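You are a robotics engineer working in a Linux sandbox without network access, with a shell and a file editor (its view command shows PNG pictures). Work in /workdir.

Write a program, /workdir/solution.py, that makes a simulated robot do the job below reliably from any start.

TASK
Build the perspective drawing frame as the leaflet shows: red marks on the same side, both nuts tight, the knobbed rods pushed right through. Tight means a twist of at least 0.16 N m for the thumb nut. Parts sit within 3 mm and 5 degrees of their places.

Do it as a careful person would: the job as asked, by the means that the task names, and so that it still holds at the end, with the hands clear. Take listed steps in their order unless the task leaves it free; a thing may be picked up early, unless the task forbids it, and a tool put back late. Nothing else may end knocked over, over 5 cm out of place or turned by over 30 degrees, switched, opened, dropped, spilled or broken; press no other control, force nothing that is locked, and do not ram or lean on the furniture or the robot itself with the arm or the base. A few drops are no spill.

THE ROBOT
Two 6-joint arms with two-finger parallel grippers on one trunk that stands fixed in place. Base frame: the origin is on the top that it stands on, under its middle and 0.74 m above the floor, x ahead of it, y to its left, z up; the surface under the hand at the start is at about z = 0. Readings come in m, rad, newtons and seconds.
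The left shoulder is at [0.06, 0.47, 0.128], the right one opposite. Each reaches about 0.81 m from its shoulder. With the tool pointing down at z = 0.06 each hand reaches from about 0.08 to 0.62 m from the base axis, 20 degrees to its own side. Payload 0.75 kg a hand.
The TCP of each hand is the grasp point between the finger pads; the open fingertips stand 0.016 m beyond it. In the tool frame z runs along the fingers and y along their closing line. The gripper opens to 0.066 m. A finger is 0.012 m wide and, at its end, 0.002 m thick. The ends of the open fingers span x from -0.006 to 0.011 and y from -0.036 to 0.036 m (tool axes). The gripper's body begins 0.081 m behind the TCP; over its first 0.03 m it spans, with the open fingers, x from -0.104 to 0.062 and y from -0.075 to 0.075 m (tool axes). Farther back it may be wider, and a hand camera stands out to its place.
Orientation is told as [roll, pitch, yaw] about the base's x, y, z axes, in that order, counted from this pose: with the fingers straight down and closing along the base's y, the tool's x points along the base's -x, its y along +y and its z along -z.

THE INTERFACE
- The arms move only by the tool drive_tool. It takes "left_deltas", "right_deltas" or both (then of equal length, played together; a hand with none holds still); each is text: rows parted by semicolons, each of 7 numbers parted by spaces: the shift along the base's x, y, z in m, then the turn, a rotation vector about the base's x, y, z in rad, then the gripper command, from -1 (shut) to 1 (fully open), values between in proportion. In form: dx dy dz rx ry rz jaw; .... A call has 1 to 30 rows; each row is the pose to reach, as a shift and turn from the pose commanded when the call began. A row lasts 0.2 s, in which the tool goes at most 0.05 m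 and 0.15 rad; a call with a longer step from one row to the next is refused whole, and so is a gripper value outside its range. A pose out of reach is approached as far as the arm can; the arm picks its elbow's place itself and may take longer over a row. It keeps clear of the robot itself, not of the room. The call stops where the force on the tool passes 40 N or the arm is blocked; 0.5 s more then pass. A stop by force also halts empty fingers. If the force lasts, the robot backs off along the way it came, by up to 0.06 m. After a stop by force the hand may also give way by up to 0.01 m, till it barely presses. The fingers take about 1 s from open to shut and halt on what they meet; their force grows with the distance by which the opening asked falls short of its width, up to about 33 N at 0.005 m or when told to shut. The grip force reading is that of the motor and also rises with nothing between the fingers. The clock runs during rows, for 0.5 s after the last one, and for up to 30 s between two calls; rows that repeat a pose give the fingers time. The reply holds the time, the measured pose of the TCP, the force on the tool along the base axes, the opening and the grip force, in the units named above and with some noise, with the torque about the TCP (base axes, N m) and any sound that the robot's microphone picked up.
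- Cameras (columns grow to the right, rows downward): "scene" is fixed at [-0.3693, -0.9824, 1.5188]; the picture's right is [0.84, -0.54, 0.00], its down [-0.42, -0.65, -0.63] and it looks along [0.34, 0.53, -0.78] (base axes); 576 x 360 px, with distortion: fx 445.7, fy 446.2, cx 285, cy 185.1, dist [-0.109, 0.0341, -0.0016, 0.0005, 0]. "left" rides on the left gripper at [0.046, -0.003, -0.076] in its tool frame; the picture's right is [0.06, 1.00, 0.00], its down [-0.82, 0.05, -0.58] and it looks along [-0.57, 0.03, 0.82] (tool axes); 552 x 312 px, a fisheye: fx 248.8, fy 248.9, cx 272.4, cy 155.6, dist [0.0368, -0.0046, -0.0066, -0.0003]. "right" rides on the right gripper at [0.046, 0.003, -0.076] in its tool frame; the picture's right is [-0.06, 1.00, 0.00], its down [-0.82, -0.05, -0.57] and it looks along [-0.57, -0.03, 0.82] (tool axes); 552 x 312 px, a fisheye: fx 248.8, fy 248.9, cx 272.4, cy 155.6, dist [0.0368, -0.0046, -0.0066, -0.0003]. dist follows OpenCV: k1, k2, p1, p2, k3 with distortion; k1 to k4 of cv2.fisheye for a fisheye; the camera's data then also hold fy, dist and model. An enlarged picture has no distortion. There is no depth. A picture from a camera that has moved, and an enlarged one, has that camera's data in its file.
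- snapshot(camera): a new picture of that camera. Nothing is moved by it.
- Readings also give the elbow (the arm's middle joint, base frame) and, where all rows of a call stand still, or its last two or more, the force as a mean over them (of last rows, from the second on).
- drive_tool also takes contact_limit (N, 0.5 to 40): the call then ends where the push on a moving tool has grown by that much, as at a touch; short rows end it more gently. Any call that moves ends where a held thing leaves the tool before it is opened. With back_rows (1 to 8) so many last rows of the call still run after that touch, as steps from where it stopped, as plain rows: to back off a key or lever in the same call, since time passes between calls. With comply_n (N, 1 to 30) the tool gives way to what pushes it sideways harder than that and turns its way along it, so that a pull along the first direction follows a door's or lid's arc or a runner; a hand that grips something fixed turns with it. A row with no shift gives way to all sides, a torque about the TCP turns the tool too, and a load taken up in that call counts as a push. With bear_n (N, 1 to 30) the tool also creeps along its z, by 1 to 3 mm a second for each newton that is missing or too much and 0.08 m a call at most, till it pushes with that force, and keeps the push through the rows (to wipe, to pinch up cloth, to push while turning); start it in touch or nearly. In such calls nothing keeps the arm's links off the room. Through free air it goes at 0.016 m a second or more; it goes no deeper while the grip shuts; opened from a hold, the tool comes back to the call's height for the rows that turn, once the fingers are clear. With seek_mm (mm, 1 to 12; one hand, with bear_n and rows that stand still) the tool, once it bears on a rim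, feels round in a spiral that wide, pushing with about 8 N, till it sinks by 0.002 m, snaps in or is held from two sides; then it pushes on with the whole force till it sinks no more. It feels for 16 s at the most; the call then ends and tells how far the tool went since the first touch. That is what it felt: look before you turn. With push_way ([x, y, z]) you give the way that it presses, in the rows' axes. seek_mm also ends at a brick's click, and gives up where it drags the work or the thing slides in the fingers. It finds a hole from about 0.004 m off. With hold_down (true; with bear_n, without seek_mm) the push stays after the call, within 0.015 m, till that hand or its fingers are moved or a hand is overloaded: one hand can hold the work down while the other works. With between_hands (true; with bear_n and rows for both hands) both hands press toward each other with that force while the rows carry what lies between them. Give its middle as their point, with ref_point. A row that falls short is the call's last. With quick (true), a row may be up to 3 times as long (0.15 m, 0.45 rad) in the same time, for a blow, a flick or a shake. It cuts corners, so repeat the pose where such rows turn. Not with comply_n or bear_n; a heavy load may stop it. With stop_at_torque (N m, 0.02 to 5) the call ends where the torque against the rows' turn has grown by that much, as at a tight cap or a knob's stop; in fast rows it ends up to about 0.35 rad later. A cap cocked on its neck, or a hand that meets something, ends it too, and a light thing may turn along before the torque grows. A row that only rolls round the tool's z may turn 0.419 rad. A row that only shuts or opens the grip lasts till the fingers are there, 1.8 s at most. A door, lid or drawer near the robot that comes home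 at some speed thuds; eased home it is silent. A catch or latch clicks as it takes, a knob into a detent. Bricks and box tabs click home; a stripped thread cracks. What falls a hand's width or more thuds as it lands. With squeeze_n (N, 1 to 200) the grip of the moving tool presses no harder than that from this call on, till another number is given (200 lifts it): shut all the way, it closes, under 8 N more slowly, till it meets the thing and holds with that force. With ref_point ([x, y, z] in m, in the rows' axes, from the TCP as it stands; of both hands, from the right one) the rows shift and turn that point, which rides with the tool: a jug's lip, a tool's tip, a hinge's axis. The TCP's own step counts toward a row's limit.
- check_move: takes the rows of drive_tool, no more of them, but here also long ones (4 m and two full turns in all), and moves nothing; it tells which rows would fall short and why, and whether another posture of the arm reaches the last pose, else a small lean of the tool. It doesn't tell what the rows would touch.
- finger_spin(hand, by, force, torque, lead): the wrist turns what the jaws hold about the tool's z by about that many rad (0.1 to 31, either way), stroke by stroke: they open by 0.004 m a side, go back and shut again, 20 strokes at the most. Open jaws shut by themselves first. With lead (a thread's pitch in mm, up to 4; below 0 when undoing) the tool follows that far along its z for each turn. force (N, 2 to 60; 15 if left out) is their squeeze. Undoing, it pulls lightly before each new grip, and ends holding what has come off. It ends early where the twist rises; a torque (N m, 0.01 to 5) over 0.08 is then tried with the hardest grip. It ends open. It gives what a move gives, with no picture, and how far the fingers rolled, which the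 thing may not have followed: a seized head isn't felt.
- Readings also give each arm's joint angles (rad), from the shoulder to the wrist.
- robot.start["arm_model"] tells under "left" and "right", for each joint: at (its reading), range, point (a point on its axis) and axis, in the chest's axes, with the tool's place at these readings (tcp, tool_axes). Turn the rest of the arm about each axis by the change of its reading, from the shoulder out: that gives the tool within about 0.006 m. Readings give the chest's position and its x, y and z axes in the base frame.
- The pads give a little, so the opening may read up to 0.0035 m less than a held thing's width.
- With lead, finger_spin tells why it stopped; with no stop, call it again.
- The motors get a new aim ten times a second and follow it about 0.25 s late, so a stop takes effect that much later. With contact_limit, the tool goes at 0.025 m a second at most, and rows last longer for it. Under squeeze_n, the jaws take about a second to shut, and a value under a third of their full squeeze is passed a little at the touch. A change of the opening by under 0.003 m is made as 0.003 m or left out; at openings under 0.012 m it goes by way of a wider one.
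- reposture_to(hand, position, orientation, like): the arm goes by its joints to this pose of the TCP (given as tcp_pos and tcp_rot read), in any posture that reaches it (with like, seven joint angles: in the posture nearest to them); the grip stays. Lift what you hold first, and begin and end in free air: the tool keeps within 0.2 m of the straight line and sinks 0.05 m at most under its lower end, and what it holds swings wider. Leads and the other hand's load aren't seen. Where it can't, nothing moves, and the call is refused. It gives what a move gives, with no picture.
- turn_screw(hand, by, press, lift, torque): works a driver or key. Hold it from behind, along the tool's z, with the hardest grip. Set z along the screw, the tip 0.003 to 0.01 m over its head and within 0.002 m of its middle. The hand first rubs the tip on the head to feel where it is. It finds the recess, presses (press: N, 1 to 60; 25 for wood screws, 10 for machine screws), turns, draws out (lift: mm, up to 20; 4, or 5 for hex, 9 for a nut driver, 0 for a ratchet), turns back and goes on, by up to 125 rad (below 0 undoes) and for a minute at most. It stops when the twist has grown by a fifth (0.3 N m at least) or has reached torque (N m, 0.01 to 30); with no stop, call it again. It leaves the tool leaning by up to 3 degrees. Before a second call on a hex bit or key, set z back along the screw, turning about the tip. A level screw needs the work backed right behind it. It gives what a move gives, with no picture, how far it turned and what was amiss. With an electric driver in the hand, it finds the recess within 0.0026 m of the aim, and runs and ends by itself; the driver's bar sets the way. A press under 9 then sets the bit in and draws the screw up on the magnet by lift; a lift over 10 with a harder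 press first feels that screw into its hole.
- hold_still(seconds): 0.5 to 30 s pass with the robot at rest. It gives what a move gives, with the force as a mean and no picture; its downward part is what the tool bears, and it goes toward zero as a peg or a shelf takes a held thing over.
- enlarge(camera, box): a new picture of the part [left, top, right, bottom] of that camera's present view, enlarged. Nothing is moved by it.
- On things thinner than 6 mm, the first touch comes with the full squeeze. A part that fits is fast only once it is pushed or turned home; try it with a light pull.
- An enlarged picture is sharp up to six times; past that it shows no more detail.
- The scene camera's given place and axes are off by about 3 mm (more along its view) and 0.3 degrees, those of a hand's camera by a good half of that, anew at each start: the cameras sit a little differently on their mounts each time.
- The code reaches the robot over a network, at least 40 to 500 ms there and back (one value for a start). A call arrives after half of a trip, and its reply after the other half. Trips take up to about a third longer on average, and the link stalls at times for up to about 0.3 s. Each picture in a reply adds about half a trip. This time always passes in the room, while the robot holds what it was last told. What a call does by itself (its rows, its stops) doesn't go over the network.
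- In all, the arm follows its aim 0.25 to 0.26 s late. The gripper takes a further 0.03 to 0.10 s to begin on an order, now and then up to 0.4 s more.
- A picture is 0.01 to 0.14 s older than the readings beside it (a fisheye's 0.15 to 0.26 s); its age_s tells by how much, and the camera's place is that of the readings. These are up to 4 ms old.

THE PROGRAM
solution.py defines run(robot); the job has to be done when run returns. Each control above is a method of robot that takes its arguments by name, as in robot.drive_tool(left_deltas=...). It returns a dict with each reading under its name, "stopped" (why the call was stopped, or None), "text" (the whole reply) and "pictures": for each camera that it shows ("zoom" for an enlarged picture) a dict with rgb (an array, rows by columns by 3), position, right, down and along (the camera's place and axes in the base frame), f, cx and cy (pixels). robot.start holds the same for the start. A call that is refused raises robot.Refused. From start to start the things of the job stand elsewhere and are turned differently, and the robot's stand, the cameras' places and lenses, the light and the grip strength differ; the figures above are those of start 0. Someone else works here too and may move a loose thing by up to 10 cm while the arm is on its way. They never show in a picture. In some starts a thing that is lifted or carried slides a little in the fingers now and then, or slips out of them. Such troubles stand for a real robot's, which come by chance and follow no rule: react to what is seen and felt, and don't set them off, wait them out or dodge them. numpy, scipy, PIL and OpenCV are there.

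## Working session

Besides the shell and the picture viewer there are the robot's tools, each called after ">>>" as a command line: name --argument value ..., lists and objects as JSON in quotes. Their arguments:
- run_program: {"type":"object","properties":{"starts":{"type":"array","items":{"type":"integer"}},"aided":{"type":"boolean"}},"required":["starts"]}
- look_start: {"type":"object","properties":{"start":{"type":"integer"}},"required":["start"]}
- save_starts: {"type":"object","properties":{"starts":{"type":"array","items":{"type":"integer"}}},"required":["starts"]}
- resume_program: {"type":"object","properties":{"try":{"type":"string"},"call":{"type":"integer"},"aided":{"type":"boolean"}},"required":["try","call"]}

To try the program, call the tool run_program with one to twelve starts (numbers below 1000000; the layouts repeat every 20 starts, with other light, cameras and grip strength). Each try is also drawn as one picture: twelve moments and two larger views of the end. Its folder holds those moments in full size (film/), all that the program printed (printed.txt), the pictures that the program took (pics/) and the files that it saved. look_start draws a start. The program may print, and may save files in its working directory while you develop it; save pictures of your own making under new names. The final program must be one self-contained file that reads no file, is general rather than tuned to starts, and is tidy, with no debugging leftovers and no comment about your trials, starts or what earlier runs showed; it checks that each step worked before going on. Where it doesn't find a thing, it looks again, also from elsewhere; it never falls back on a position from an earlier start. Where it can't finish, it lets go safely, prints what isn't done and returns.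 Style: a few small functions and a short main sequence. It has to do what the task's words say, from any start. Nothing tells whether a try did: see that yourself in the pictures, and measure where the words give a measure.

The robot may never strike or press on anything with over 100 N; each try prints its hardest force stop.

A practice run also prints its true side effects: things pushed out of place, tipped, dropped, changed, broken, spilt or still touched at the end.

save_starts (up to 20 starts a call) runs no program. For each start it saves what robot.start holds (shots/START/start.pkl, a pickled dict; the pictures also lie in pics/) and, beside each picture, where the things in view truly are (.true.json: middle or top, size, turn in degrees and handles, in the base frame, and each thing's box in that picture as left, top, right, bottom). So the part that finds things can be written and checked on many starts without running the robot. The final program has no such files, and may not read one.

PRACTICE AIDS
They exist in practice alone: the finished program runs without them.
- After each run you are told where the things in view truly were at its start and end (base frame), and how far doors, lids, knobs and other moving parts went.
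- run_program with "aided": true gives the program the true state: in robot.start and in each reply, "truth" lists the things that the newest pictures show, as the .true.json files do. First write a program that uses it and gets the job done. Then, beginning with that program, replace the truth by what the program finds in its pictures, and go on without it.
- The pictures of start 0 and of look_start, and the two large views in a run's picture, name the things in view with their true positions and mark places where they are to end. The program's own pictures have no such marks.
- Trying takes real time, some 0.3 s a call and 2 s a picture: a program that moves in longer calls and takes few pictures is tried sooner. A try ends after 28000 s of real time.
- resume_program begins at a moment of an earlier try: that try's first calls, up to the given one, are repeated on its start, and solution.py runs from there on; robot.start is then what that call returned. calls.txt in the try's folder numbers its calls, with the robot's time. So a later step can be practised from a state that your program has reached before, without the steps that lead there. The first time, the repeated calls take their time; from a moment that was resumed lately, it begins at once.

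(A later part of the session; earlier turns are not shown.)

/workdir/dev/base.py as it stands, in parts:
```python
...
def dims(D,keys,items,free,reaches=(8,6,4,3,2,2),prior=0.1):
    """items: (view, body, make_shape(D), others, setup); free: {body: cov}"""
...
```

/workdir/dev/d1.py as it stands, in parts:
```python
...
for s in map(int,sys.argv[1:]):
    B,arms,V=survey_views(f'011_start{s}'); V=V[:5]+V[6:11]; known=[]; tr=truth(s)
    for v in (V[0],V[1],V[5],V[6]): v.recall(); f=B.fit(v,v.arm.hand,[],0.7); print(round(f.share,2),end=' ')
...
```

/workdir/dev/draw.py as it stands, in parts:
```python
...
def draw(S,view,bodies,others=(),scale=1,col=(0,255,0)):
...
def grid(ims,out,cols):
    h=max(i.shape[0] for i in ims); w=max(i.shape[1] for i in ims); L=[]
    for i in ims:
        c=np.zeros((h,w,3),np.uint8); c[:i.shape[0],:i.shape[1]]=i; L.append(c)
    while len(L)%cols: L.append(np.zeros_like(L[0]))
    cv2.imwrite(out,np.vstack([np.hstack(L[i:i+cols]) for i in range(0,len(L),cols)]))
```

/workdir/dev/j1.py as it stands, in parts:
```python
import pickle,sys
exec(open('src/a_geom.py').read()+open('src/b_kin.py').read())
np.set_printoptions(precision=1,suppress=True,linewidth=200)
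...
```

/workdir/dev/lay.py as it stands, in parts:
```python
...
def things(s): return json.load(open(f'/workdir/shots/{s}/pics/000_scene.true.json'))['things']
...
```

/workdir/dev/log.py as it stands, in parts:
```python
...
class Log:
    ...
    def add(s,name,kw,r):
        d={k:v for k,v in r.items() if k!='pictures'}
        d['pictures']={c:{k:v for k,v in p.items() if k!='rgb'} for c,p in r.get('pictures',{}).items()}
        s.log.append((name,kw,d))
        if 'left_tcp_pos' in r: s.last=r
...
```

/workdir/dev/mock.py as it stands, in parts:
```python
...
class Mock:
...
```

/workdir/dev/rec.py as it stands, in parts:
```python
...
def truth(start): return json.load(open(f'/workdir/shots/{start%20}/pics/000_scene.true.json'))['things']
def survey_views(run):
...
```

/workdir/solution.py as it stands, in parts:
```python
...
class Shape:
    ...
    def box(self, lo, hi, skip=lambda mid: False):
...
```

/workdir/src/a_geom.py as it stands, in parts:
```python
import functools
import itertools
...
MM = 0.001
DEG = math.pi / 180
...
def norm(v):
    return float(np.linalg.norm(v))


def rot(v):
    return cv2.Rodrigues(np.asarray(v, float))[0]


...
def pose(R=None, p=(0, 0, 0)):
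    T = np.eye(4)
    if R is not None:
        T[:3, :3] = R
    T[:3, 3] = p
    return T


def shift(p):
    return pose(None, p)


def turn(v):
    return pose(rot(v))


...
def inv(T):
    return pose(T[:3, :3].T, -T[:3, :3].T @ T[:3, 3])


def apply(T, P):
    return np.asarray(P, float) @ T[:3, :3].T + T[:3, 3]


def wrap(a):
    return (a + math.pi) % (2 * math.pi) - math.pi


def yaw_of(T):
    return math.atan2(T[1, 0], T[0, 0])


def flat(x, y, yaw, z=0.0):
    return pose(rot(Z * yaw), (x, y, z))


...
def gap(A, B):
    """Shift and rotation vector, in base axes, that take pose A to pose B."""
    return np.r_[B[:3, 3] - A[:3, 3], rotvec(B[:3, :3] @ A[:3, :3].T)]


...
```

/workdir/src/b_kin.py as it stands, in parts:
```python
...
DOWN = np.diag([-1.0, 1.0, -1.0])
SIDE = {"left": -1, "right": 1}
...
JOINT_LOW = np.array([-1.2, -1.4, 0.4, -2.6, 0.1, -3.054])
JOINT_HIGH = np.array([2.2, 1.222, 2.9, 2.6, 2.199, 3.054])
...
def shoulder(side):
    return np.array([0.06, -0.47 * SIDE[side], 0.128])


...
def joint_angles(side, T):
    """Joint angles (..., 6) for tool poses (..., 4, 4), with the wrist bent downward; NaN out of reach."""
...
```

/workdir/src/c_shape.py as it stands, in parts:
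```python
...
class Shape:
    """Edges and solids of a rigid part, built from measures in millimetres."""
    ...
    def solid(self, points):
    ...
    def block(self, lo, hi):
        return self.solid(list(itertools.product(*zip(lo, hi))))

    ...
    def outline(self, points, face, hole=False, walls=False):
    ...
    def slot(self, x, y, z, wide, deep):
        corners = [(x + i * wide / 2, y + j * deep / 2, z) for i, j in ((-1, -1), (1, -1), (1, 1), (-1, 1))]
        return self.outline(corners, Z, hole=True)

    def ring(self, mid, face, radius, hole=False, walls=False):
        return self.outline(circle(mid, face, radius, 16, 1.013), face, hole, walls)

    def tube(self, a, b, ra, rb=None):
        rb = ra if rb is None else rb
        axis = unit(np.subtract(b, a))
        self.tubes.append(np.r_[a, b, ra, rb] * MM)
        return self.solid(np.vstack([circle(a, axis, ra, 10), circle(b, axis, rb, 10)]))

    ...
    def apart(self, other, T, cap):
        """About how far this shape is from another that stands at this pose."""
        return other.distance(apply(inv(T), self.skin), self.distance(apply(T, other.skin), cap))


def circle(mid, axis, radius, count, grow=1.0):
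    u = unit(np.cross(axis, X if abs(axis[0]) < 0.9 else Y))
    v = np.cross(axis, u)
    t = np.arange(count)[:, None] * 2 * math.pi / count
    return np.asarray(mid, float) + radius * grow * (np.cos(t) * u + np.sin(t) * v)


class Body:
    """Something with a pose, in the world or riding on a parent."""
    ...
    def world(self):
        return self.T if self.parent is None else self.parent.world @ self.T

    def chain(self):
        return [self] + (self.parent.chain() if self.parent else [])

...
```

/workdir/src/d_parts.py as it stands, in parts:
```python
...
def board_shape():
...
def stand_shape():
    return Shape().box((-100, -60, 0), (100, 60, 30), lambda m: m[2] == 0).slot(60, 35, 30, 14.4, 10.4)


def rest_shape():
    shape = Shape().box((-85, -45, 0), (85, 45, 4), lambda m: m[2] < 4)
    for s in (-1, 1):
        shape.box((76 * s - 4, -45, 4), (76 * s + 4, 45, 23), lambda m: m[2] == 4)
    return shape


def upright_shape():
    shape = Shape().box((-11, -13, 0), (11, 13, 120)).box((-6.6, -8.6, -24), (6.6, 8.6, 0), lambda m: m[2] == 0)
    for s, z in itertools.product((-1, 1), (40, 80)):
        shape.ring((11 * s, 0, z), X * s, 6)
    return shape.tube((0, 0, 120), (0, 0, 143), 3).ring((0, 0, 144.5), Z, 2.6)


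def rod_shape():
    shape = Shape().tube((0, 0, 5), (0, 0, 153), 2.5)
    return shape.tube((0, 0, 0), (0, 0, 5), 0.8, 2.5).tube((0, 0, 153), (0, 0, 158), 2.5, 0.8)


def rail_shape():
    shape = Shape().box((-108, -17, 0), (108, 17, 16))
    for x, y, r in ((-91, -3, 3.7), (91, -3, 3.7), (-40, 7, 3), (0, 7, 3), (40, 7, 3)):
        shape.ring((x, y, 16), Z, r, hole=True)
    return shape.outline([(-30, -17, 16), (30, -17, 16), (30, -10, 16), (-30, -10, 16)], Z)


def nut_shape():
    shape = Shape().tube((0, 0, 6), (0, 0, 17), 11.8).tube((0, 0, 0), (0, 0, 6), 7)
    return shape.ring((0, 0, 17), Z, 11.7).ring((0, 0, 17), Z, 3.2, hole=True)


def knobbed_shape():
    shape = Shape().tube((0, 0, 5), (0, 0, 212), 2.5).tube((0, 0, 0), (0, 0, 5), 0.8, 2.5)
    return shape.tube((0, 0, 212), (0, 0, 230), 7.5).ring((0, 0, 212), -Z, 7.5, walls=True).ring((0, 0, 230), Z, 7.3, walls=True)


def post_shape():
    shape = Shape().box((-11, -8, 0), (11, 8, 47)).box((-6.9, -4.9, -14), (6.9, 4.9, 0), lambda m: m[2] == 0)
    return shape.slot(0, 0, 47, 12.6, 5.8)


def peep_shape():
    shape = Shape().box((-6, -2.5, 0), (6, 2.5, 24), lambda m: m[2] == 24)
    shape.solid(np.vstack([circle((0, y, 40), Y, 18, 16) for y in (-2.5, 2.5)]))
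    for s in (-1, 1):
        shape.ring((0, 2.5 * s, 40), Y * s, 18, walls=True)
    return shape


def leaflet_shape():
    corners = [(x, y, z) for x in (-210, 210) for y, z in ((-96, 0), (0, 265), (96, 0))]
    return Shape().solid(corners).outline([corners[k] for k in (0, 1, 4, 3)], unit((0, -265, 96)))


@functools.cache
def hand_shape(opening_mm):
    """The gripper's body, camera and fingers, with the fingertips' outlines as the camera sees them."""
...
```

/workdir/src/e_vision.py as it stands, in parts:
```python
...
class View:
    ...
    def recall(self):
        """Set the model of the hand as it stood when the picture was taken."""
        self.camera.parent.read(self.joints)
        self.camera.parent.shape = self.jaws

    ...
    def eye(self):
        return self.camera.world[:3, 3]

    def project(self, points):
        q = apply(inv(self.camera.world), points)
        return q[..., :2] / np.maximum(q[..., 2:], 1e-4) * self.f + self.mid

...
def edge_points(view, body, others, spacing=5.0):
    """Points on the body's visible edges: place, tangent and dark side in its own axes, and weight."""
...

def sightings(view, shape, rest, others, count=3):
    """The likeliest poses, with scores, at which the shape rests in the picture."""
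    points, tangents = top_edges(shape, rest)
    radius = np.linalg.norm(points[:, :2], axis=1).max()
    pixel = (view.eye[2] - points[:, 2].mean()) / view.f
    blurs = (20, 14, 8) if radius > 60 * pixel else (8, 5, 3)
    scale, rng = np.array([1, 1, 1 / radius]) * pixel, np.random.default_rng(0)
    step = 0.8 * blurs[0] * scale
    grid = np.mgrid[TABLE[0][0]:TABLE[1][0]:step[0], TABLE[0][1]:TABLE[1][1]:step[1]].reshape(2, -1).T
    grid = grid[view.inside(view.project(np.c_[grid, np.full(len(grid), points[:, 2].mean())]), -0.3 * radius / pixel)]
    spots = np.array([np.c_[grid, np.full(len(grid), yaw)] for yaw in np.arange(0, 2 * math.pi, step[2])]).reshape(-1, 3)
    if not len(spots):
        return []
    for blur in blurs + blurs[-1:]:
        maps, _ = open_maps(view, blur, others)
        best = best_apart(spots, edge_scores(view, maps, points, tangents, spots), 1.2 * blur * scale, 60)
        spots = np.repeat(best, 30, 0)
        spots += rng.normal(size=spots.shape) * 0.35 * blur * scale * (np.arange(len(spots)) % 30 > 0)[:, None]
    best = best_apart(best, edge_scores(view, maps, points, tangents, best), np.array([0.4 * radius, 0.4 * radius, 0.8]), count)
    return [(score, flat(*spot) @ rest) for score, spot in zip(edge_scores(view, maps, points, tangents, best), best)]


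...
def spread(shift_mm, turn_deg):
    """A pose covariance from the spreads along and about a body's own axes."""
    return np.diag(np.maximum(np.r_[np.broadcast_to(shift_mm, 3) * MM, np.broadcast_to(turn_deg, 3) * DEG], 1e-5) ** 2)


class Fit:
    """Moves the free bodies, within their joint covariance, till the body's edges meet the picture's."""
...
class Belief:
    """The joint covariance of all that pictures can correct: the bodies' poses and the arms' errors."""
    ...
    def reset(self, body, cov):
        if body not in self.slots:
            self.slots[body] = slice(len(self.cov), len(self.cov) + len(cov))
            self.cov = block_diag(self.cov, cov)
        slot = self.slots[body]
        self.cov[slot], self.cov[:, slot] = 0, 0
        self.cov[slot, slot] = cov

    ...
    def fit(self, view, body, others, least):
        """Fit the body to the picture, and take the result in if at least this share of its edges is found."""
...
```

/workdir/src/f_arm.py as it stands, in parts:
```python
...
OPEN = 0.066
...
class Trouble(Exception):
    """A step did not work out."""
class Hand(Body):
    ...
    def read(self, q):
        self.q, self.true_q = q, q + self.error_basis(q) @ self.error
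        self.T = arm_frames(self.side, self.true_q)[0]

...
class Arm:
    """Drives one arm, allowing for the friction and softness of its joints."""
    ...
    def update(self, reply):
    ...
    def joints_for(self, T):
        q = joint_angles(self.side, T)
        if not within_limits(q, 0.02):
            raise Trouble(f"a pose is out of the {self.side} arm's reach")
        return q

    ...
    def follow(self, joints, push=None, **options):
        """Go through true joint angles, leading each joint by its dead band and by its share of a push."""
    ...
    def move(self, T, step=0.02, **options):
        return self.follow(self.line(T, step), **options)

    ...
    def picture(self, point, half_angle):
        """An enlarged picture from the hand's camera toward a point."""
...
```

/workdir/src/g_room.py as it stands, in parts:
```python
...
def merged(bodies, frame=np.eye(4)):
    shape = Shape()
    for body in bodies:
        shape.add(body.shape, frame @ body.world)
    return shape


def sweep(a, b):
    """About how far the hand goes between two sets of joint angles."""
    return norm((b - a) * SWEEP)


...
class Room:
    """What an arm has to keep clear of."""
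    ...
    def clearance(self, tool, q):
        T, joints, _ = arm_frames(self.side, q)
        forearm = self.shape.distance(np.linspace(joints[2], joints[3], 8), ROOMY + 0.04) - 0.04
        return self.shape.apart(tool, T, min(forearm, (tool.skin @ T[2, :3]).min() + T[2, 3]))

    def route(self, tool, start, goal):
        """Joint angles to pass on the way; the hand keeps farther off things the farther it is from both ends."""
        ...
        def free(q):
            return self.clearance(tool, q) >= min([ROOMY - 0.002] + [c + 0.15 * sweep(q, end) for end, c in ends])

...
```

View /workdir/v/a.png

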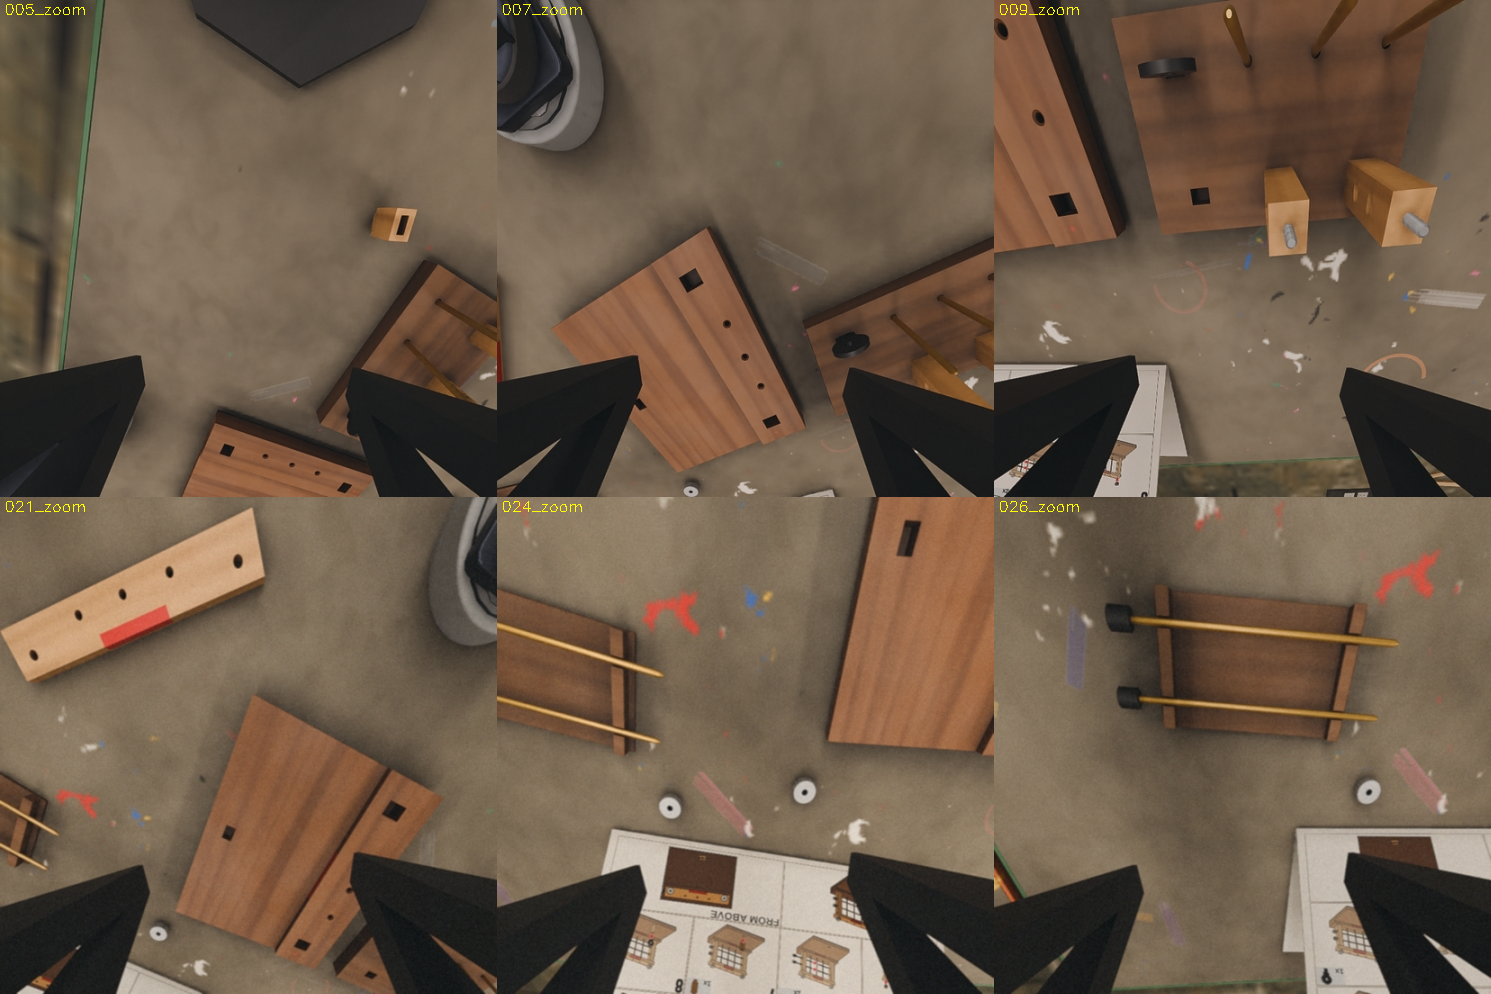

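```bash
cd /workdir && cat > dev/m4.py <<'E'
from rec import *
def restm(D):
    sh=Shape().box((-D['L'],-45,0),(D['L'],45,D['h']),lambda m:m[2]<D['h']-.1)
    for s in (-1,1): sh.box((D['wx']*s-D['wt'],-D['wy'],D['h']),(D['wx']*s+D['wt'],D['wy'],D['wh']),lambda m:m[2]<D['h']+.1)
    k=Shape().tube((0,0,5),(0,0,D['kl']),2.5).tube((0,0,D['kl']),(0,0,230),D['kr']).ring((0,0,D['kl']),-Z,D['kr'],walls=True).ring((0,0,230),Z,D['kr2'],walls=True).tube((0,0,0),(0,0,5),0.8,2.5)
    for s in (-1,1): sh.add(k,pose(rot(Y*math.pi/2),(D['x0']*MM,s*D['ky']*MM,D['kz']*MM)))
    return sh
def standm(D):
    sh=Shape().box((-100,-D['W'],0),(100,D['W'],30),lambda m:m[2]==0).slot(D['sx'],D['sy'],30,D['sw'],D['sd'])
    for x in ('u1','u2'): sh.add(upright_shape(),shift((D[x]*MM,D['uy']*MM,.03)))
    p=Shape().box((-D['tw'],-2.5,0),(D['tw'],2.5,24),lambda m:m[2]==24).solid(np.vstack([circle((0,y,D['pz']),Y,D['pr'],16) for y in (-2.5,2.5)]))
    for s in (-1,1): p.ring((0,D['pt']*s,D['pz']),Y*s,D['pr'],walls=True)
    return sh.add(p,shift((D['px']*MM,D['py']*MM,.014)))
def railm(D):
    sh=Shape().box((-108,-D['W'],0),(108,D['W'],D['H']),lambda m:m[2]==0)
    for x,y,r in ((-91,D['sy'],D['sr']),(91,D['sy'],D['sr']),(-40,D['ry'],D['rr']),(0,D['ry'],D['rr']),(40,D['ry'],D['rr'])): sh.ring((x,y,D['H']),Z,r,hole=True)
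    return sh.outline([(-D['ml'],-D['W'],D['H']),(D['ml'],-D['W'],D['H']),(D['ml'],D['my'],D['H']),(-D['ml'],D['my'],D['H'])],Z)
def postm(D):
    return Shape().box((-D['a'],-D['b'],0),(D['a'],D['b'],47)).box((-D['ta'],-D['tb'],-14),(D['ta'],D['tb'],0),lambda m:m[2]==0).slot(0,0,47,D['sw'],D['sd'])
K={'rest':(restm,dict(L=85,h=4,wx=76,wt=4,wy=45,wh=23,kl=212,kr=7.5,kr2=7.3,x0=-112,ky=25,kz=20),0),
'stand':(standm,dict(W=60,sx=60,sy=35,sw=14.4,sd=10.4,u1=-70,u2=-5,uy=35,tw=6,pz=40,pr=18,pt=2.5,px=65,py=-35),0),
'rail':(railm,dict(W=17,H=16,sy=-3,sr=3.7,ry=7,rr=3,ml=30,my=-10),0),
'post':(postm,dict(a=11,b=8,ta=6.9,tb=4.9,sw=12.6,sd=5.8),0.014)}
items={k:[] for k in K}; free={k:{} for k in K}
for s in (100,101,102,103,105,106):
    B,arms,V=survey_views(f'011_start{s}'); V=V[:5]+V[6:11]; tr=truth(s)
    for v in (V[0],V[1],V[5],V[6]): v.recall(); f=B.fit(v,v.arm.hand,[],0.7)
    for name,(mk,D,z) in [('board',(lambda D:board_shape(),{},0))]+list(K.items()):
        t=[x for x in tr if name in x['name']][0]; b=Body(name,mk(D),flat(*t['centre'][:2],t['yaw']*DEG,z)); B.reset(b,spread((1,1,0),(0,0,0.5)))
        for v in V:
            v.recall(); f=B.fit(v,b,[v.arm.hand],0.6)
            if name in K and f.share>0.6 and f.seen>(20 if name=='post' else 100):
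                c=Body(name,b.shape,v.camera.world@f.result); w=copy.copy(v) if 0 else v
                cam=Body('cam',T=v.camera.world.copy()); hand=Body('hand',v.arm.hand.shape,v.arm.hand.T.copy())
                import copy; w=copy.copy(v); w.camera=cam
                items[name].append((w,c,mk,[hand],None)); free[name][c]=spread(1,0.3)
ims=[]
for name,(mk,D,z) in K.items():
    print(name,len(items[name])); dims(D,list(D),items[name],free[name],reaches=(5,4,3,2,2))
    v,c,_,o,_=max(items[name],key=lambda it:len(edge_points(it[0],it[1],it[3]))); im=draw(S,v,[c],o,2); p=v.project(apply(c.world,np.vstack(c.shape.corners)))*2; lo=np.maximum(p.min(0)-10,0).astype(int); hi=(p.max(0)+10).astype(int); im=im[lo[1]:hi[1],lo[0]:hi[0]]; ims.append(cv2.resize(im,None,fx=min(1,700/max(im.shape)),fy=min(1,700/max(im.shape)),interpolation=cv2.INTER_AREA))
grid(ims[:3],'v/a.png',2)
E
time python3 dev/m4.py
```

```text
rest 21
{'L': (85.11, 0.07), 'h': (5.38, 0.3), 'wx': (74.72, 0.06), 'wt': (4.91, 0.03), 'wy': (44.83, 0.06), 'wh': (23.89, 0.33), 'kl': (212.12, 0.17), 'kr': (7.75, 0.05), 'kr2': (6.37, 0.62), 'x0': (-112.3, 0.15), 'ky': (24.93, 0.02), 'kz': (21.24, 0.3)} share [0.73 0.77 0.85]
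stand 24
{'W': (60.04, 0.03), 'sx': (59.98, 0.11), 'sy': (34.95, 0.09), 'sw': (14.82, 0.19), 'sd': (10.75, 0.16), 'u1': (-69.98, 0.07), 'u2': (-5.04, 0.07), 'uy': (35.05, 0.05), 'tw': (6.81, 0.44), 'pz': (40.97, 0.28), 'pr': (17.62, 0.14), 'pt': (2.5, 0.04), 'px': (64.86, 0.16), 'py': (-34.91, 0.06)} share [0.81 0.89 0.94]
rail 14
{'W': (17.25, 0.02), 'H': (16.43, 0.35), 'sy': (-3.9, 0.11), 'sr': (3.19, 0.07), 'ry': (6.11, 0.08), 'rr': (2.7, 0.06), 'ml': (29.78, 0.11), 'my': (-9.05, 0.05)} share [0.83 0.98 1.  ]
post 10
{'a': (10.98, 0.08), 'b': (7.99, 0.08), 'ta': (6.45, 0.37), 'tb': (3.98, 0.43), 'sw': (12.7, 0.34), 'sd': (5.63, 0.23)} share [0.82 0.9  0.97]
real	0m51.470s
user	1m20.860s
sys	0m0.943s
```

View /workdir/v/a.png

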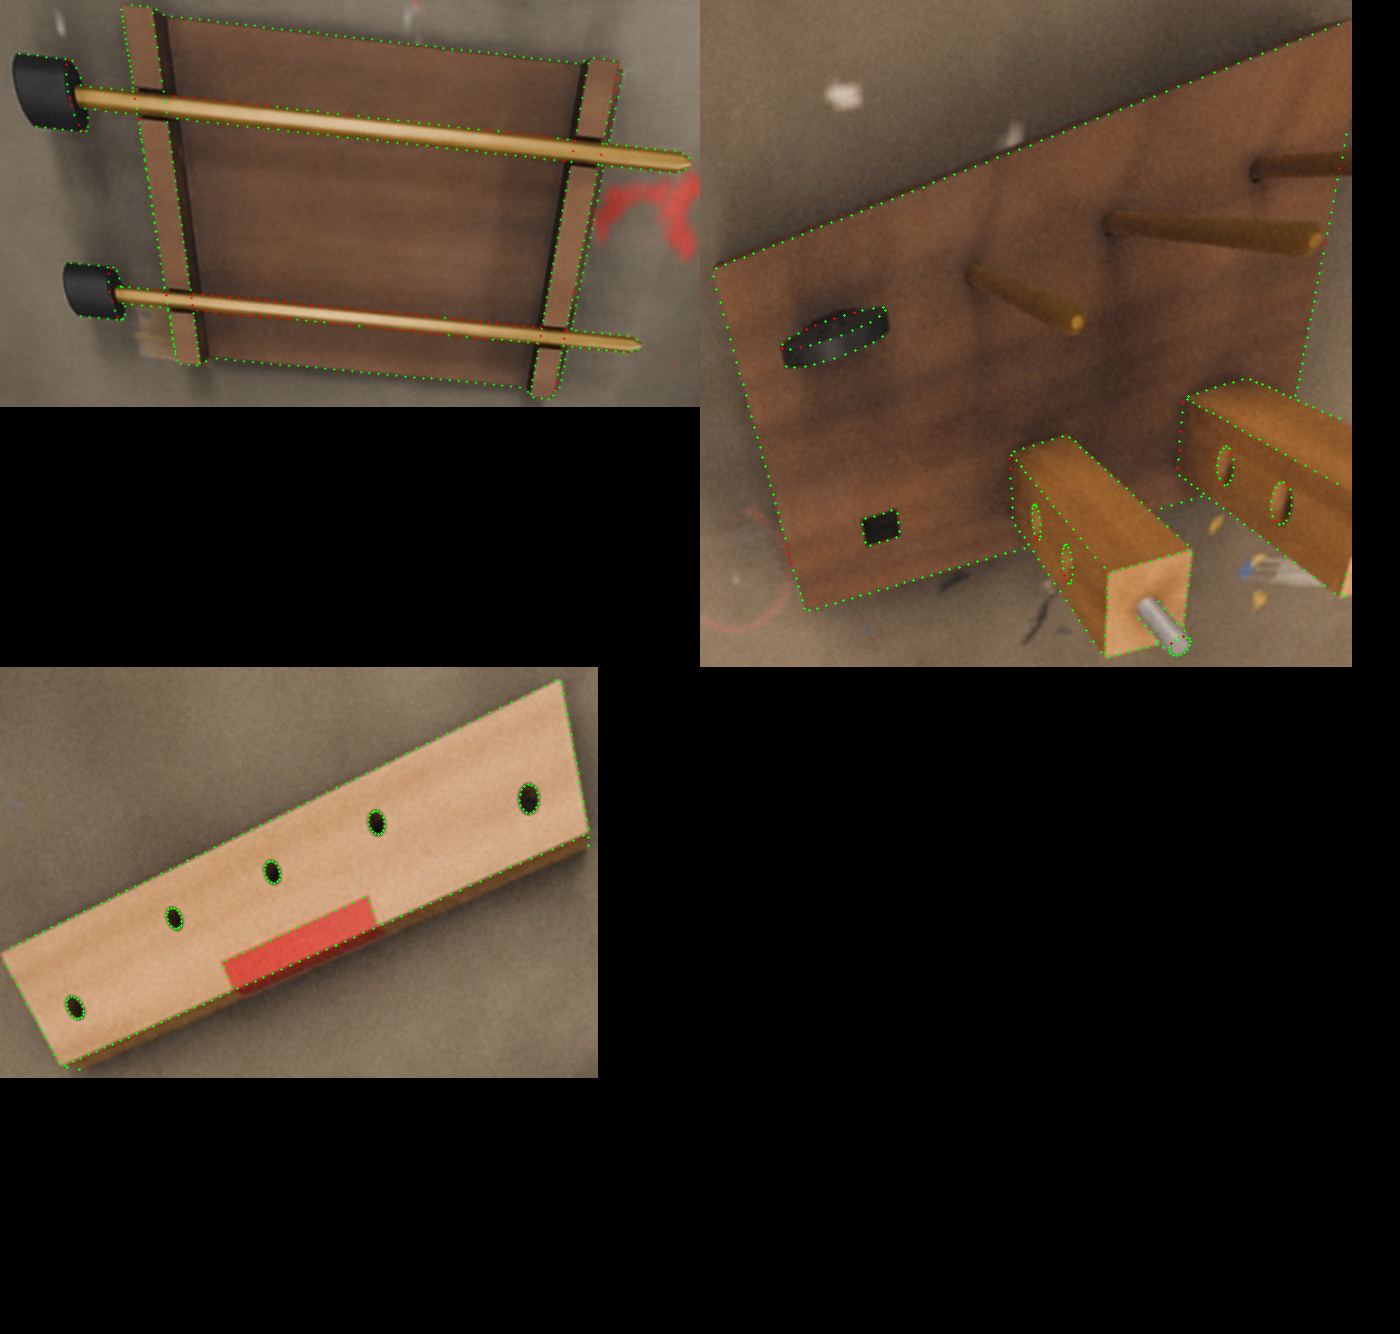

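```bash
cd /workdir && python3 - <<'E'
p='src/a_geom.py'; s=open(p).read()
s=s.replace("import functools","import collections\nimport functools")
open(p,'w').write(s)
p='src/d_parts.py'; s=open(p).read()
s=s.replace('''    shape = Shape().box((-85, -45, 0), (85, 45, 4), lambda m: m[2] < 4)
    for s in (-1, 1):
        shape.box((76 * s - 4, -45, 4), (76 * s + 4, 45, 23), lambda m: m[2] == 4)
''','''    shape = Shape().box((-85, -45, 0), (85, 45, 5), lambda m: m[2] < 5)
    for s in (-1, 1):
        shape.box((75 * s - 5, -45, 5), (75 * s + 5, 45, 23.5), lambda m: m[2] == 5)
''')
s=s.replace("((-91, -3, 3.7), (91, -3, 3.7), (-40, 7, 3), (0, 7, 3), (40, 7, 3))","((-91, -4, 3.3), (91, -4, 3.3), (-40, 6, 2.8), (0, 6, 2.8), (40, 6, 2.8))")
s=s.replace("(30, -10, 16), (-30, -10, 16)","(30, -9, 16), (-30, -9, 16)")
s=s.replace("ring((0, 0, 230), Z, 7.3, walls=True)","ring((0, 0, 230), Z, 7.5, walls=True)")
s=s.replace('''@functools.cache
def hand_shape''','''def robot_shape():
    shape = Shape().tube((0, 0, 0), (0, 0, 600), 58)
    for side in SIDE:
        foot = shoulder(side) / MM * (1, 1, 0)
        shape.tube(foot, foot + Z * 25, 125).tube(foot, foot + Z * 160, 75)
    return shape


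@functools.cache
def hand_shape''')
s+='''

Hold = collections.namedtuple("Hold", "pose width cost")
Kind = collections.namedtuple("Kind", "shape twins rests holds")


def at(x, y, z):
    return shift(np.array([x, y, z]) * MM)


def spins(count):
    return [turn(Z * k * 2 * math.pi / count) for k in range(count)]


def lying(height, spin=0):
    return at(0, 0, height) @ turn(Y * 90 * DEG) @ turn(Z * spin * DEG)


def holds(places, widths, tilts):
    """Ways to grip a part from above. The widths go evenly round it; a tilt above zero lowers the camera."""
    return [Hold(at(*place) @ spin @ turn(-Y * tilt * DEG) @ pose(DOWN), width * MM, cost + tilt_cost)
            for place, cost in places.items() for spin, width in zip(spins(len(widths)), widths) if width
            for tilt, tilt_cost in tilts.items()]


TILTS = {0: 0, 8: 0.1, 16: 0.5, 24: 1.5, 32: 3, -8: 1, 45: 5, 60: 7, -60: 8}
KINDS = {
    "board": Kind(board_shape(), spins(1), [np.eye(4)], []),
    "leaflet": Kind(leaflet_shape(), spins(1), [np.eye(4)], []),
    "stand": Kind(stand_shape(), spins(1), [np.eye(4)], []),
    "rest": Kind(rest_shape(), spins(1), [np.eye(4)], []),
    "upright": Kind(upright_shape(), spins(2), [lying(11), lying(13, 90)],
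                    holds({(0, 0, 97): 0, (0, 0, 70): 0.5}, [26, 22] * 2, TILTS)),
    "rod": Kind(rod_shape(), spins(16), [lying(2.5)], holds({(0, 0, 135): 0, (0, 0, 110): 0.5}, [5] * 16, TILTS)),
    "rail": Kind(rail_shape(), spins(1), [np.eye(4)],
                 holds({(x, 0, 21): abs(x) / 60 for x in range(-66, 67, 22)}, [34, 0] * 2, {0: 0, 12: 1, -12: 1})),
    "nut": Kind(nut_shape(), spins(16), [np.eye(4)], holds({(0, 0, 22): 0}, [24] * 16, {0: 0})),
    "knobbed rod": Kind(knobbed_shape(), spins(4), [lying(5)], holds({(0, 0, 222): 0}, [15] * 4, {45: 0, 53: 0.3, 60: 1, -53: 2})),
    "post": Kind(post_shape(), spins(2), [at(0, 0, 14), lying(11), lying(8, 90)],
                 holds({(0, 0, 40): 0}, [16, 22] * 2, TILTS)),
    "peep sight": Kind(peep_shape(), spins(2), [lying(2.5, 90)], holds({(0, 0, 50): 0}, [5, 0] * 2, {**TILTS, 0: 1.5, 8: 1})),
}
STOCK = {
    "stand": [("upright", at(x, 35, 30)) for x in (-70, -5)] + [("rod", at(x, -35, 6)) for x in (-75, -30, 15)]
    + [("peep sight", at(65, -35, 14))],
    "rest": [("knobbed rod", at(-112, y, 0) @ lying(20.5)) for y in (-25, 25)],
}
'''
open(p,'w').write(s)
p='src/e_vision.py'; s=open(p).read()
s=s.replace('def sightings(view, shape, rest, others, count=3):','def sightings(view, shape, rest, others, turns, count=3):')
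s=s.replace('np.arange(0, 2 * math.pi, step[2])','np.arange(0, turns, step[2])')
open(p,'w').write(s)
E
cat > src/h_world.py <<'E'


# ---------------------------------------------------------------- finding things and getting about

SURVEY = ((0.12, 0.25, 70, 0), (0.20, 0.10, 30, 0), (0.38, 0.20, 10, 10), (0.42, 0.40, 0, 5), (0.22, 0.45, 0, -5))
SECOND_SURVEY = ((0.15, 0.33, 110, 0), (0.27, 0.14, 70, 10), (0.40, 0.28, -30, 12), (0.36, 0.50, 50, 0), (0.30, 0.33, -40, 0))
PARK = (0.20, 0.42, 0, 0)
ON_TOP = spread((6, 6, 0), (0, 0, 4))
SLACK = {"upright": spread((0.5, 0.5, 0.3), (0.3, 0.3, 1)), "rod": spread((0.5, 0.5, 0.3), (2.5, 2.5, 0)),
         "peep sight": spread((0.7, 0.7, 0.3), (2, 2, 2)), "knobbed rod": spread((0.4, 0.7, 3), (0.3, 0.1, 0))}


def overhead(side, x, y, yaw, tilt):
    """A hand pose above all things on the table, mirrored for the right arm."""
    return pose(rot(Z * SIDE[side] * yaw * DEG) @ rot(-Y * tilt * DEG) @ DOWN, (x, -SIDE[side] * y, 0.29))


def in_axes(T, cov):
    """A pose covariance given about some frame, in the axes of a body that stands at T in that frame."""
    R = T[:3, :3].T
    carry = np.block([[R, R @ np.cross(np.eye(3), T[:3, 3]).T], [np.zeros((3, 3)), R]])
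    return carry @ cov @ carry.T


class Thing(Body):
    """A thing on the table."""

    def __init__(self, name, T=None, parent=None):
        self.kind = KINDS[name]
        super().__init__(name, self.kind.shape, T, parent)
        self.built = False

    @property
    def middle(self):
        return apply(self.world, self.shape.skin.mean(0))


class World:
    """The arms, and what is known of the things before them."""

    def __init__(self, robot):
        self.robot, self.belief, self.things = robot, Belief(), []
        self.arms = [Arm(robot, side, self.belief) for side in SIDE]
        self.trunk = Body("robot", robot_shape())

    def named(self, name):
        return [thing for thing in self.things if thing.name == name]

    def room(self, arm, without=None):
        others = [other.hand for other in self.arms if other is not arm]
        return Room(arm.side, [self.trunk] + others + [t for t in self.things if without not in t.chain()])

    def travel(self, arm, T):
        """Take the hand to a pose along a free way."""
        tool = merged([arm.hand] + [arm.held] * bool(arm.held), inv(arm.hand.T))
        tool.add(hand_shape(round(arm.jaw / MM)), np.eye(4))
        path = [arm.hand.true_q] + self.room(arm, arm.held).route(tool, arm.hand.true_q, arm.joints_for(T))
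        rows = []
        for a, b in zip(path, path[1:]):
            count = int(max(sweep(a, b) / 0.03, np.abs(b - a).max() / 0.13)) + 1
            rows += [a + (b - a) * share for share in np.r_[np.arange(1, count), count - 0.3, count] / count]
        stopped = arm.follow(rows)
        if stopped:
            raise Trouble(f"the {arm.side} arm was stopped on its way: {stopped}")

    def park(self, arm):
        T = overhead(arm.side, *PARK)
        if norm(gap(arm.hand.T, T)[:3]) > 0.03:
            self.travel(arm, T)

    def take_turn(self, arm):
        """Get the other arm out of this one's way."""
        self.park(next(other for other in self.arms if other is not arm))

    def fit(self, view, body, least=0.6):
        view.recall()
        return self.belief.fit(view, body, self.things + [view.camera.parent], least)

    def look(self, arm, point, half_angle, bodies):
        """Correct the bodies' poses from a new picture; tells for each whether it was found."""
        view = arm.picture(point, half_angle)
        return [self.fit(view, body).share >= 0.6 for body in bodies]

    def now(self):
        """Set the models of the hands back to the present, after work on older pictures."""
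        for arm in self.arms:
            arm.update(arm.reply)

    def survey(self, stations):
        views = []
        for arm in self.arms:
            self.take_turn(arm)
            for station in stations:
                self.travel(arm, overhead(arm.side, *station))
                views.append(arm.picture(apply(arm.hand.T, 0.3 * Z), 0.6))
                self.fit(views[-1], arm.hand, 0.7)
                if station is stations[1]:
                    views.append(arm.picture((0.55, 0, 0.1), 0.7))
        return views

    def search(self, thing, views, rests):
        """Place the thing where the pictures show it best, if they show it."""
        model = Body(thing.name, Shape().add(thing.shape, np.eye(4)))
        for name, T in STOCK.get(thing.name, []) * (thing not in self.things):
            model.shape.add(KINDS[name].shape, T)
        known, seen = [t for t in self.things if thing not in t.chain()], []
        for view, rest in itertools.product(views, rests):
            view.recall()
            turns = 2 * math.pi / (len(thing.kind.twins) if rest[2, 2] > 0.9 else 1)
            seen += [(score, view, T) for score, T in sightings(view, model.shape, rest, known + [view.camera.parent], turns)]
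        fits = []
        for _, view, model.T in sorted(seen, key=lambda s: -s[0])[:8]:
            view.recall()
            doubt = in_axes(pose(model.T[:3, :3]), ON_TOP)
            fit = Fit(view, model, [model], doubt + spread(1, 0.5), known + [view.camera.parent]).search()
            fits.append((fit.seen * (fit.share - 0.62), view, pose(p=apply(inv(view.camera.world), np.zeros(3))), model.T))
        self.now()
        if not fits or max(f[0] for f in fits) < 3:
            return False
        _, best, _, T = max(fits, key=lambda f: f[0])
        rest = max(rests, key=lambda rest: rest[2, :3] @ T[2, :3] - abs(rest[2, 3] - T[2, 3]))
        thing.T, thing.parent = flat(*T[:2, 3], yaw_of(T @ inv(rest))) @ rest, None
        self.belief.reset(thing, in_axes(pose(thing.T[:3, :3]), ON_TOP))
        self.things += [thing] * (thing not in self.things)
        for view in sorted(views, key=lambda view: view is not best):
            self.fit(view, thing, 0.7)
        self.now()
        return True

    def find_all(self):
        """Look over the table till every thing of the job is found."""
        missing, views = ["board", "stand", "rest", "rail", "leaflet", "nut", "nut", "post"], []
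        for arm in self.arms:
            arm.move(shift(Z * max(0.29 - arm.hand.T[2, 3], 0)) @ arm.hand.T)
        for stations in (SURVEY, SECOND_SURVEY):
            views += self.survey(stations)
            for name in list(missing):
                thing = Thing(name)
                if self.search(thing, views, thing.kind.rests):
                    missing.remove(name)
                    for part in [Thing(kind, T, thing) for kind, T in STOCK.get(name, [])]:
                        self.belief.reset(part, SLACK[part.name])
                        self.things.append(part)
            if not missing:
                return
        raise Trouble("not found: " + ", ".join(missing))
E
cat > src/i_carry.py <<'E'


# ---------------------------------------------------------------- choosing how to carry a part

BACK, LIFT, HOVER = 0.055, 0.04, 0.03
GAPE = 0.018
Carry = collections.namedtuple("Carry", "cost arm hold goal")


def strain(side, T):
    """A cost for hand poses that grows as joints near their limits."""
    q = joint_angles(side, T)
    margin = np.nan_to_num(np.minimum(q - JOINT_LOW, JOINT_HIGH - q), nan=-1)
    return np.where(margin.min(-1) > 0.07, (np.maximum(1 - margin / 0.45, 0) ** 2).sum(-1), np.inf)


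def station_poses(T, out):
    """Where the hand passes as it comes to grip at T, or lets go there, and as it carries the part along out."""
    drawn = [T + np.pad(out[..., None] * share, [(0, 0)] * (out.ndim - 1) + [(0, 1), (3, 0)]) for share in (0.5, 1)]
    return [T, T @ shift(-Z * BACK / 2), T @ shift(-Z * BACK)] + drawn


def open_hand(hold):
    return hand_shape(round(min(hold.width + GAPE, OPEN) / MM))


def station_cost(room, hold, T, out):
    """A cost that grows as the hand comes closer to things; endless where it would touch them."""
    least = ROOMY
    for P in station_poses(T, out):
        least = min(least, room.clearance(open_hand(hold), joint_angles(room.side, P)))
        if least < 0.002:
            return np.inf
    return 4 * max(1 - least / 0.012, 0) ** 2


def plan_carry(world, part, start, goals, depth, arms=None, ways=None):
    """The best arm, hold and goal for taking the part from start (None: it is held) to one of the goal poses."""
    ways, goals = ways or part.kind.holds, np.array(goals)
    grips, outs = np.array([hold.pose for hold in ways]), goals[:, :3, 2] * (depth + HOVER) if depth else np.tile(Z * LIFT, (len(goals), 1))
    best = Carry(np.inf, None, None, None)
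    for arm in arms or world.arms:
        room = world.room(arm, part)
        costs = np.array([hold.cost for hold in ways]) + sum(strain(arm.side, P) for P in station_poses(goals[:, None] @ grips, outs[:, None])) / 2
        if start is not None:
            costs = costs + sum(strain(arm.side, P) for P in station_poses(start @ grips, Z * LIFT)) / 3

        @functools.cache
        def taking(k):
            fits = part.shape.apart(open_hand(ways[k]), ways[k].pose, ROOMY) > 0.003
            return 0 if start is None else station_cost(room, ways[k], start @ grips[k], Z * LIFT) if fits else np.inf

        for g, k in zip(*np.unravel_index(np.argsort(costs, None), costs.shape)):
            if costs[g, k] >= best.cost - 0.1:
                break
            if costs[g, k] + taking(k) < best.cost:
                cost = costs[g, k] + taking(k) + station_cost(room, ways[k], goals[g] @ grips[k], outs[g])
                best = Carry(cost, arm, ways[k], g) if cost < best.cost else best
    return best


def free_spots(world, part, near, keep_off=()):
    """Poses, nearest first, at which the part can be put down as it rests now: on the table or the board's slab."""
    board = world.named("board")[0]
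    others = merged([world.trunk, *keep_off] + [t for t in world.things if part not in t.chain() and t is not board])
    rest = max(part.kind.rests, key=lambda rest: rest[2, :3] @ part.world[2, :3])
    rest = shift(-apply(rest, part.shape.skin.mean(0)) * (1, 1, 0)) @ rest
    grid = np.mgrid[0.07:0.5:0.025, -0.5:0.5:0.025].reshape(2, -1).T
    for x, y in sorted(grid, key=lambda p: norm(p - near[:2])):
        spots = []
        for yaw in np.arange(0, 2 * math.pi, math.pi / 4)[:1 if part.name == "nut" else 8]:
            T = flat(x, y, yaw) @ rest
            skin = apply(inv(board.world) @ T, part.shape.skin) / MM
            on_slab = (np.abs(skin[:, :2] - (0, -30)) < (112, 62)).all() and np.linalg.norm(skin[:, :2] - (0, -75), axis=1).min() > 12
            T = shift(Z * 25 * MM * on_slab) @ T
            if others.apart(part.shape, T, 0.03) >= 0.03 and (on_slab or board.shape.apart(part.shape, inv(board.world) @ T, 0.03) >= 0.03):
                spots.append(T)
        if spots:
            yield spots


def plan_relay(world, part, goals, depth):
    """A spot from which the part can be taken on to its goal, and how to carry it there."""
    best, found = (np.inf, None, None), 0
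    for spots in itertools.islice(free_spots(world, part, np.array([0.2, 0.0])), 60):
        for spot in spots:
            onward = plan_carry(world, part, spot, goals, depth)
            if onward.cost < best[0]:
                twins = [spot @ twin for twin in part.kind.twins if (spot @ twin)[2, 2] * spot[2, 2] > 0.9] or [spot]
                there = plan_carry(world, part, part.world, twins, 0)
                found += there.cost < np.inf
                if there.cost + onward.cost < best[0]:
                    best = (there.cost + onward.cost, there, twins)
        if found >= 6:
            break
    return best
E
cat > src/j_board.py <<'E'


# ---------------------------------------------------------------- pulling the board within reach

WORK_POSE, WORK_LEEWAY = np.array([0.21, 0.015, -90 * DEG]), np.array([0.03, 0.035, 13 * DEG])
SILL_GRIPS = [at(100 * s, 70, 44) @ turn(Z * math.pi * (s > 0)) @ pose(DOWN) for s in (-1, 1)]
BOARD_FRICTION, FRICTION_RADIUS, STROKE_STEP = 13.0, 0.125, 0.012
MAP_CELL, MAP_CORNER = 0.003, np.array([-0.3, -0.75])


def slide(states, grip, heading):
    """Where the board (x, y, yaw) goes when it is pulled one step at this grip, at this heading in its own axes."""
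    rate = (grip[0, 3] * np.sin(heading) - grip[1, 3] * np.cos(heading)) / FRICTION_RADIUS ** 2
    way = states[..., 2] + heading + rate * STROKE_STEP / 2
    return states + STROKE_STEP * np.stack([np.cos(way), np.sin(way), rate + 0 * way], -1)


def distance_map(bodies, above):
    """Distances on the table to the parts of the bodies that stand higher than above."""
    free = np.ones((500, 400), np.uint8)
    for corners in merged(bodies).corners:
        if corners[:, 2].max() > above:
            cv2.fillConvexPoly(free, cv2.convexHull(np.round((corners[:, :2] - MAP_CORNER) / MAP_CELL).astype(np.int32)), 0)
    return cv2.distanceTransform(free, cv2.DIST_L2, 5) * MAP_CELL


def placed(states, points):
    c, s = np.cos(states[..., 2:]), np.sin(states[..., 2:])
    return states[..., :1] + c * points[:, 0] - s * points[:, 1], states[..., 1:2] + s * points[:, 0] + c * points[:, 1]


def map_clearance(distances, states, lo, hi):
    """How far a rectangle that rides with the board is from things."""
    corners = np.array([lo, (hi[0], lo[1]), hi, (lo[0], hi[1])])
    x, y = placed(states, np.vstack([np.linspace(a, b, 12, endpoint=False) for a, b in zip(corners, np.roll(corners, 1, 0))]))
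    return distances[np.clip((y - MAP_CORNER[1]) / MAP_CELL, 0, 499).astype(int), np.clip((x - MAP_CORNER[0]) / MAP_CELL, 0, 399).astype(int)].min(-1)


def misfit(states):
    off = states - WORK_POSE
    off[..., 2] = wrap(off[..., 2])
    return ((off / WORK_LEEWAY) ** 2).sum(-1)


def plan_strokes(board, bodies):
    """Cost and strokes (side, grip, heading, states) of a good way to pull the board to the work pose."""
    low, tall = distance_map(bodies, 0), distance_map(bodies, 0.1)
    first = np.array([*board.T[:2, 3], yaw_of(board.T)])
    room = min(0.016, map_clearance(low, first, (-0.12, -0.1), (0.12, 0.1)))
    headings, beam, met = np.arange(16) * math.pi / 8, [(first, [])], set()
    best = (misfit(first) - 0.5, [])
    for count in range(1, 16):
        if best[0] < 0.5 * count:
            break
        states, found = np.array([state for state, _ in beam]), []
        for grip, side in itertools.product(SILL_GRIPS, SIDE):
            track = [np.repeat(states[:, None], 16, 1)]
            for _ in range(10):
                track.append(slide(track[-1], grip, headings))
            track = np.array(track)
            x, y = placed(track, apply(grip, [(0, 0, 0), X])[:, :2])
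            reach = np.hypot(x[..., 0] - shoulder(side)[0], y[..., 0] - shoulder(side)[1])
            facing = wrap(np.arctan2(np.diff(y)[..., 0], np.diff(x)[..., 0]) - np.arctan2(y[..., 0] - shoulder(side)[1], x[..., 0] - shoulder(side)[0]))
            body = np.sort(apply(grip, [(-0.104, -0.075, 0), (0.064, 0.075, 0)])[:, :2], 0)
            good = np.logical_and.accumulate((reach < 0.555) & (np.abs(facing) > 0.25) & (facing * facing[0] > -2 * 0 - 9 * (np.abs(facing) > 1.5)))
            good[good] = (map_clearance(low, track[good], (-0.12, -0.1), (0.12, 0.1)) >= room) & (map_clearance(tall, track[good], *body) > 0.012)
            good = np.logical_and.accumulate(good)
            good[:2] = False
            found += [(value, n, b, h, side, grip, track) for value, (n, b, h) in zip(misfit(track[good]), np.argwhere(good))]
        onward = []
        for value, n, b, h, side, grip, track in sorted(found, key=lambda f: f[0]):
            cell = tuple(np.round(track[n, b, h] / (0.012, 0.012, 0.08)))
            if cell not in met and len(onward) < 500:
                met.add(cell)
                onward.append((track[n, b, h], beam[b][1] + [(side, grip, headings[h], track[:n + 1, b, h])]))
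        if not onward:
            break
        beam = onward
        if misfit(beam[0][0]) + 0.5 * count < best[0]:
            best = (misfit(beam[0][0]) + 0.5 * count, beam[0][1])
    return best
E
cat > dev/tw.py <<'E'
"""A world set up from the truth, with the kinematic mock."""
from mock import *
import json
def true_world(s):
    m=Mock(s); W=World(m); tr=m.start['truth']
    for t in tr:
        n=next((k for k in ('board','stand','rest','rail','leaflet','nut','post') if k in t['name']),None)
        if not n: continue
        T=flat(*t['centre'][:2],t['yaw']*DEG)
        if n=='post': T=T@at(0,0,14) if t['tilt']<45 else T@at(-16.5,0,0)@(lying(8,90) if t['foot_top_z'][1]<0.019 else lying(11))
        b=Thing(n,T); W.things.append(b); W.belief.reset(b,ON_TOP)
        for k,P in STOCK.get(n,[]): p=Thing(k,P,b); W.things.append(p); W.belief.reset(p,SLACK[k])
    for a in W.arms: a.move(overhead(a.side,*PARK))
    return W
E
cat > dev/b1.py <<'E'
from tw import *
for s in map(int,sys.argv[1:]):
    W=true_world(s); board=W.named('board')[0]; out=f'{s}'
    for skip in ((),('rail','nut','post')):
        t0=time.time(); c,st=plan_strokes(board,[W.trunk]+[t for t in W.things if t is not board and t.name not in skip])
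        e=st[-1][3][-1] if st else np.r_[board.T[:2,3],yaw_of(board.T)]
        out+=f' | {c:.1f} n{len(st)} ({e[0]*1e3:.0f},{e[1]*1e3:.0f},{wrap(e[2])/DEG:.0f}) {"".join(k[0][0] for k in st)} {time.time()-t0:.0f}s'
    print(out,flush=True)
E
(python3 dev/b1.py 0 1 2 3 4 5 6 7 8 9 > /tmp/o1 2>&1 &  python3 dev/b1.py 10 11 12 13 14 15 16 17 18 19 > /tmp/o2 2>&1; wait); cat /tmp/o1 /tmp/o2
```

```text
0 | 3.8 n6 (207,-15,-93) llrlrr 2s | 3.0 n4 (207,-19,-92) lrlr 2s
1 | 5.7 n1 (276,10,-83) l 0s | 1.0 n2 (216,15,-91) rl 0s
2 | 1.0 n2 (212,20,-91) rl 0s | 1.0 n2 (208,16,-88) lr 0s
3 | 75.7 n1 (375,21,-177) r 0s | 5.8 n11 (206,33,-90) lrrrrrrlrlr 1s
4 | 2.1 n4 (207,22,-90) llll 1s | 2.1 n4 (208,21,-88) lllr 1s
5 | 1.1 n2 (211,25,-91) rl 0s | 1.0 n2 (214,12,-91) rl 0s
6 | 4.6 n5 (206,64,-94) lllll 2s | 1.1 n2 (212,18,-93) rl 0s
7 | 2.5 n4 (209,39,-90) lllr 1s | 2.0 n4 (211,18,-88) lllr 1s
8 | 5.3 n9 (202,4,-80) llllrlrrl 3s | 4.5 n8 (198,1,-84) rrrrrlrr 3s
9 | 1.0 n2 (210,14,-92) lr 0s | 1.0 n2 (210,14,-92) lr 0s
10 | 2.3 n4 (217,14,-97) lllr 1s | 2.1 n4 (214,23,-91) lrlr 1s
11 | 0.8 n1 (203,24,-95) l 0s | 0.8 n1 (203,24,-95) l 0s
12 | 2.8 n5 (207,-2,-92) llrlr 1s | 2.8 n5 (207,-2,-92) llrlr 1s
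13 | 4.0 n8 (214,13,-92) rrrrrrlr 1s | 4.0 n8 (206,17,-92) rrrrrrlr 1s
14 | 1.0 n2 (214,16,-89) lr 0s | 1.0 n2 (214,16,-89) lr 0s
15 | -0.3 n0 (205,30,-90)  0s | -0.3 n0 (205,30,-90)  0s
16 | 188.7 n0 (171,11,92)  0s | 188.7 n0 (171,11,92)  0s
17 | 6.9 n6 (237,-20,-71) rlrlrl 2s | 2.1 n4 (209,9,-88) rrrr 1s
18 | 3.0 n6 (211,11,-89) rllllr 2s | 3.0 n6 (211,11,-89) rllllr 2s
19 | 3.5 n7 (214,13,-91) rrrrrlr 2s | 2.1 n4 (203,19,-90) rrrl 1s
```

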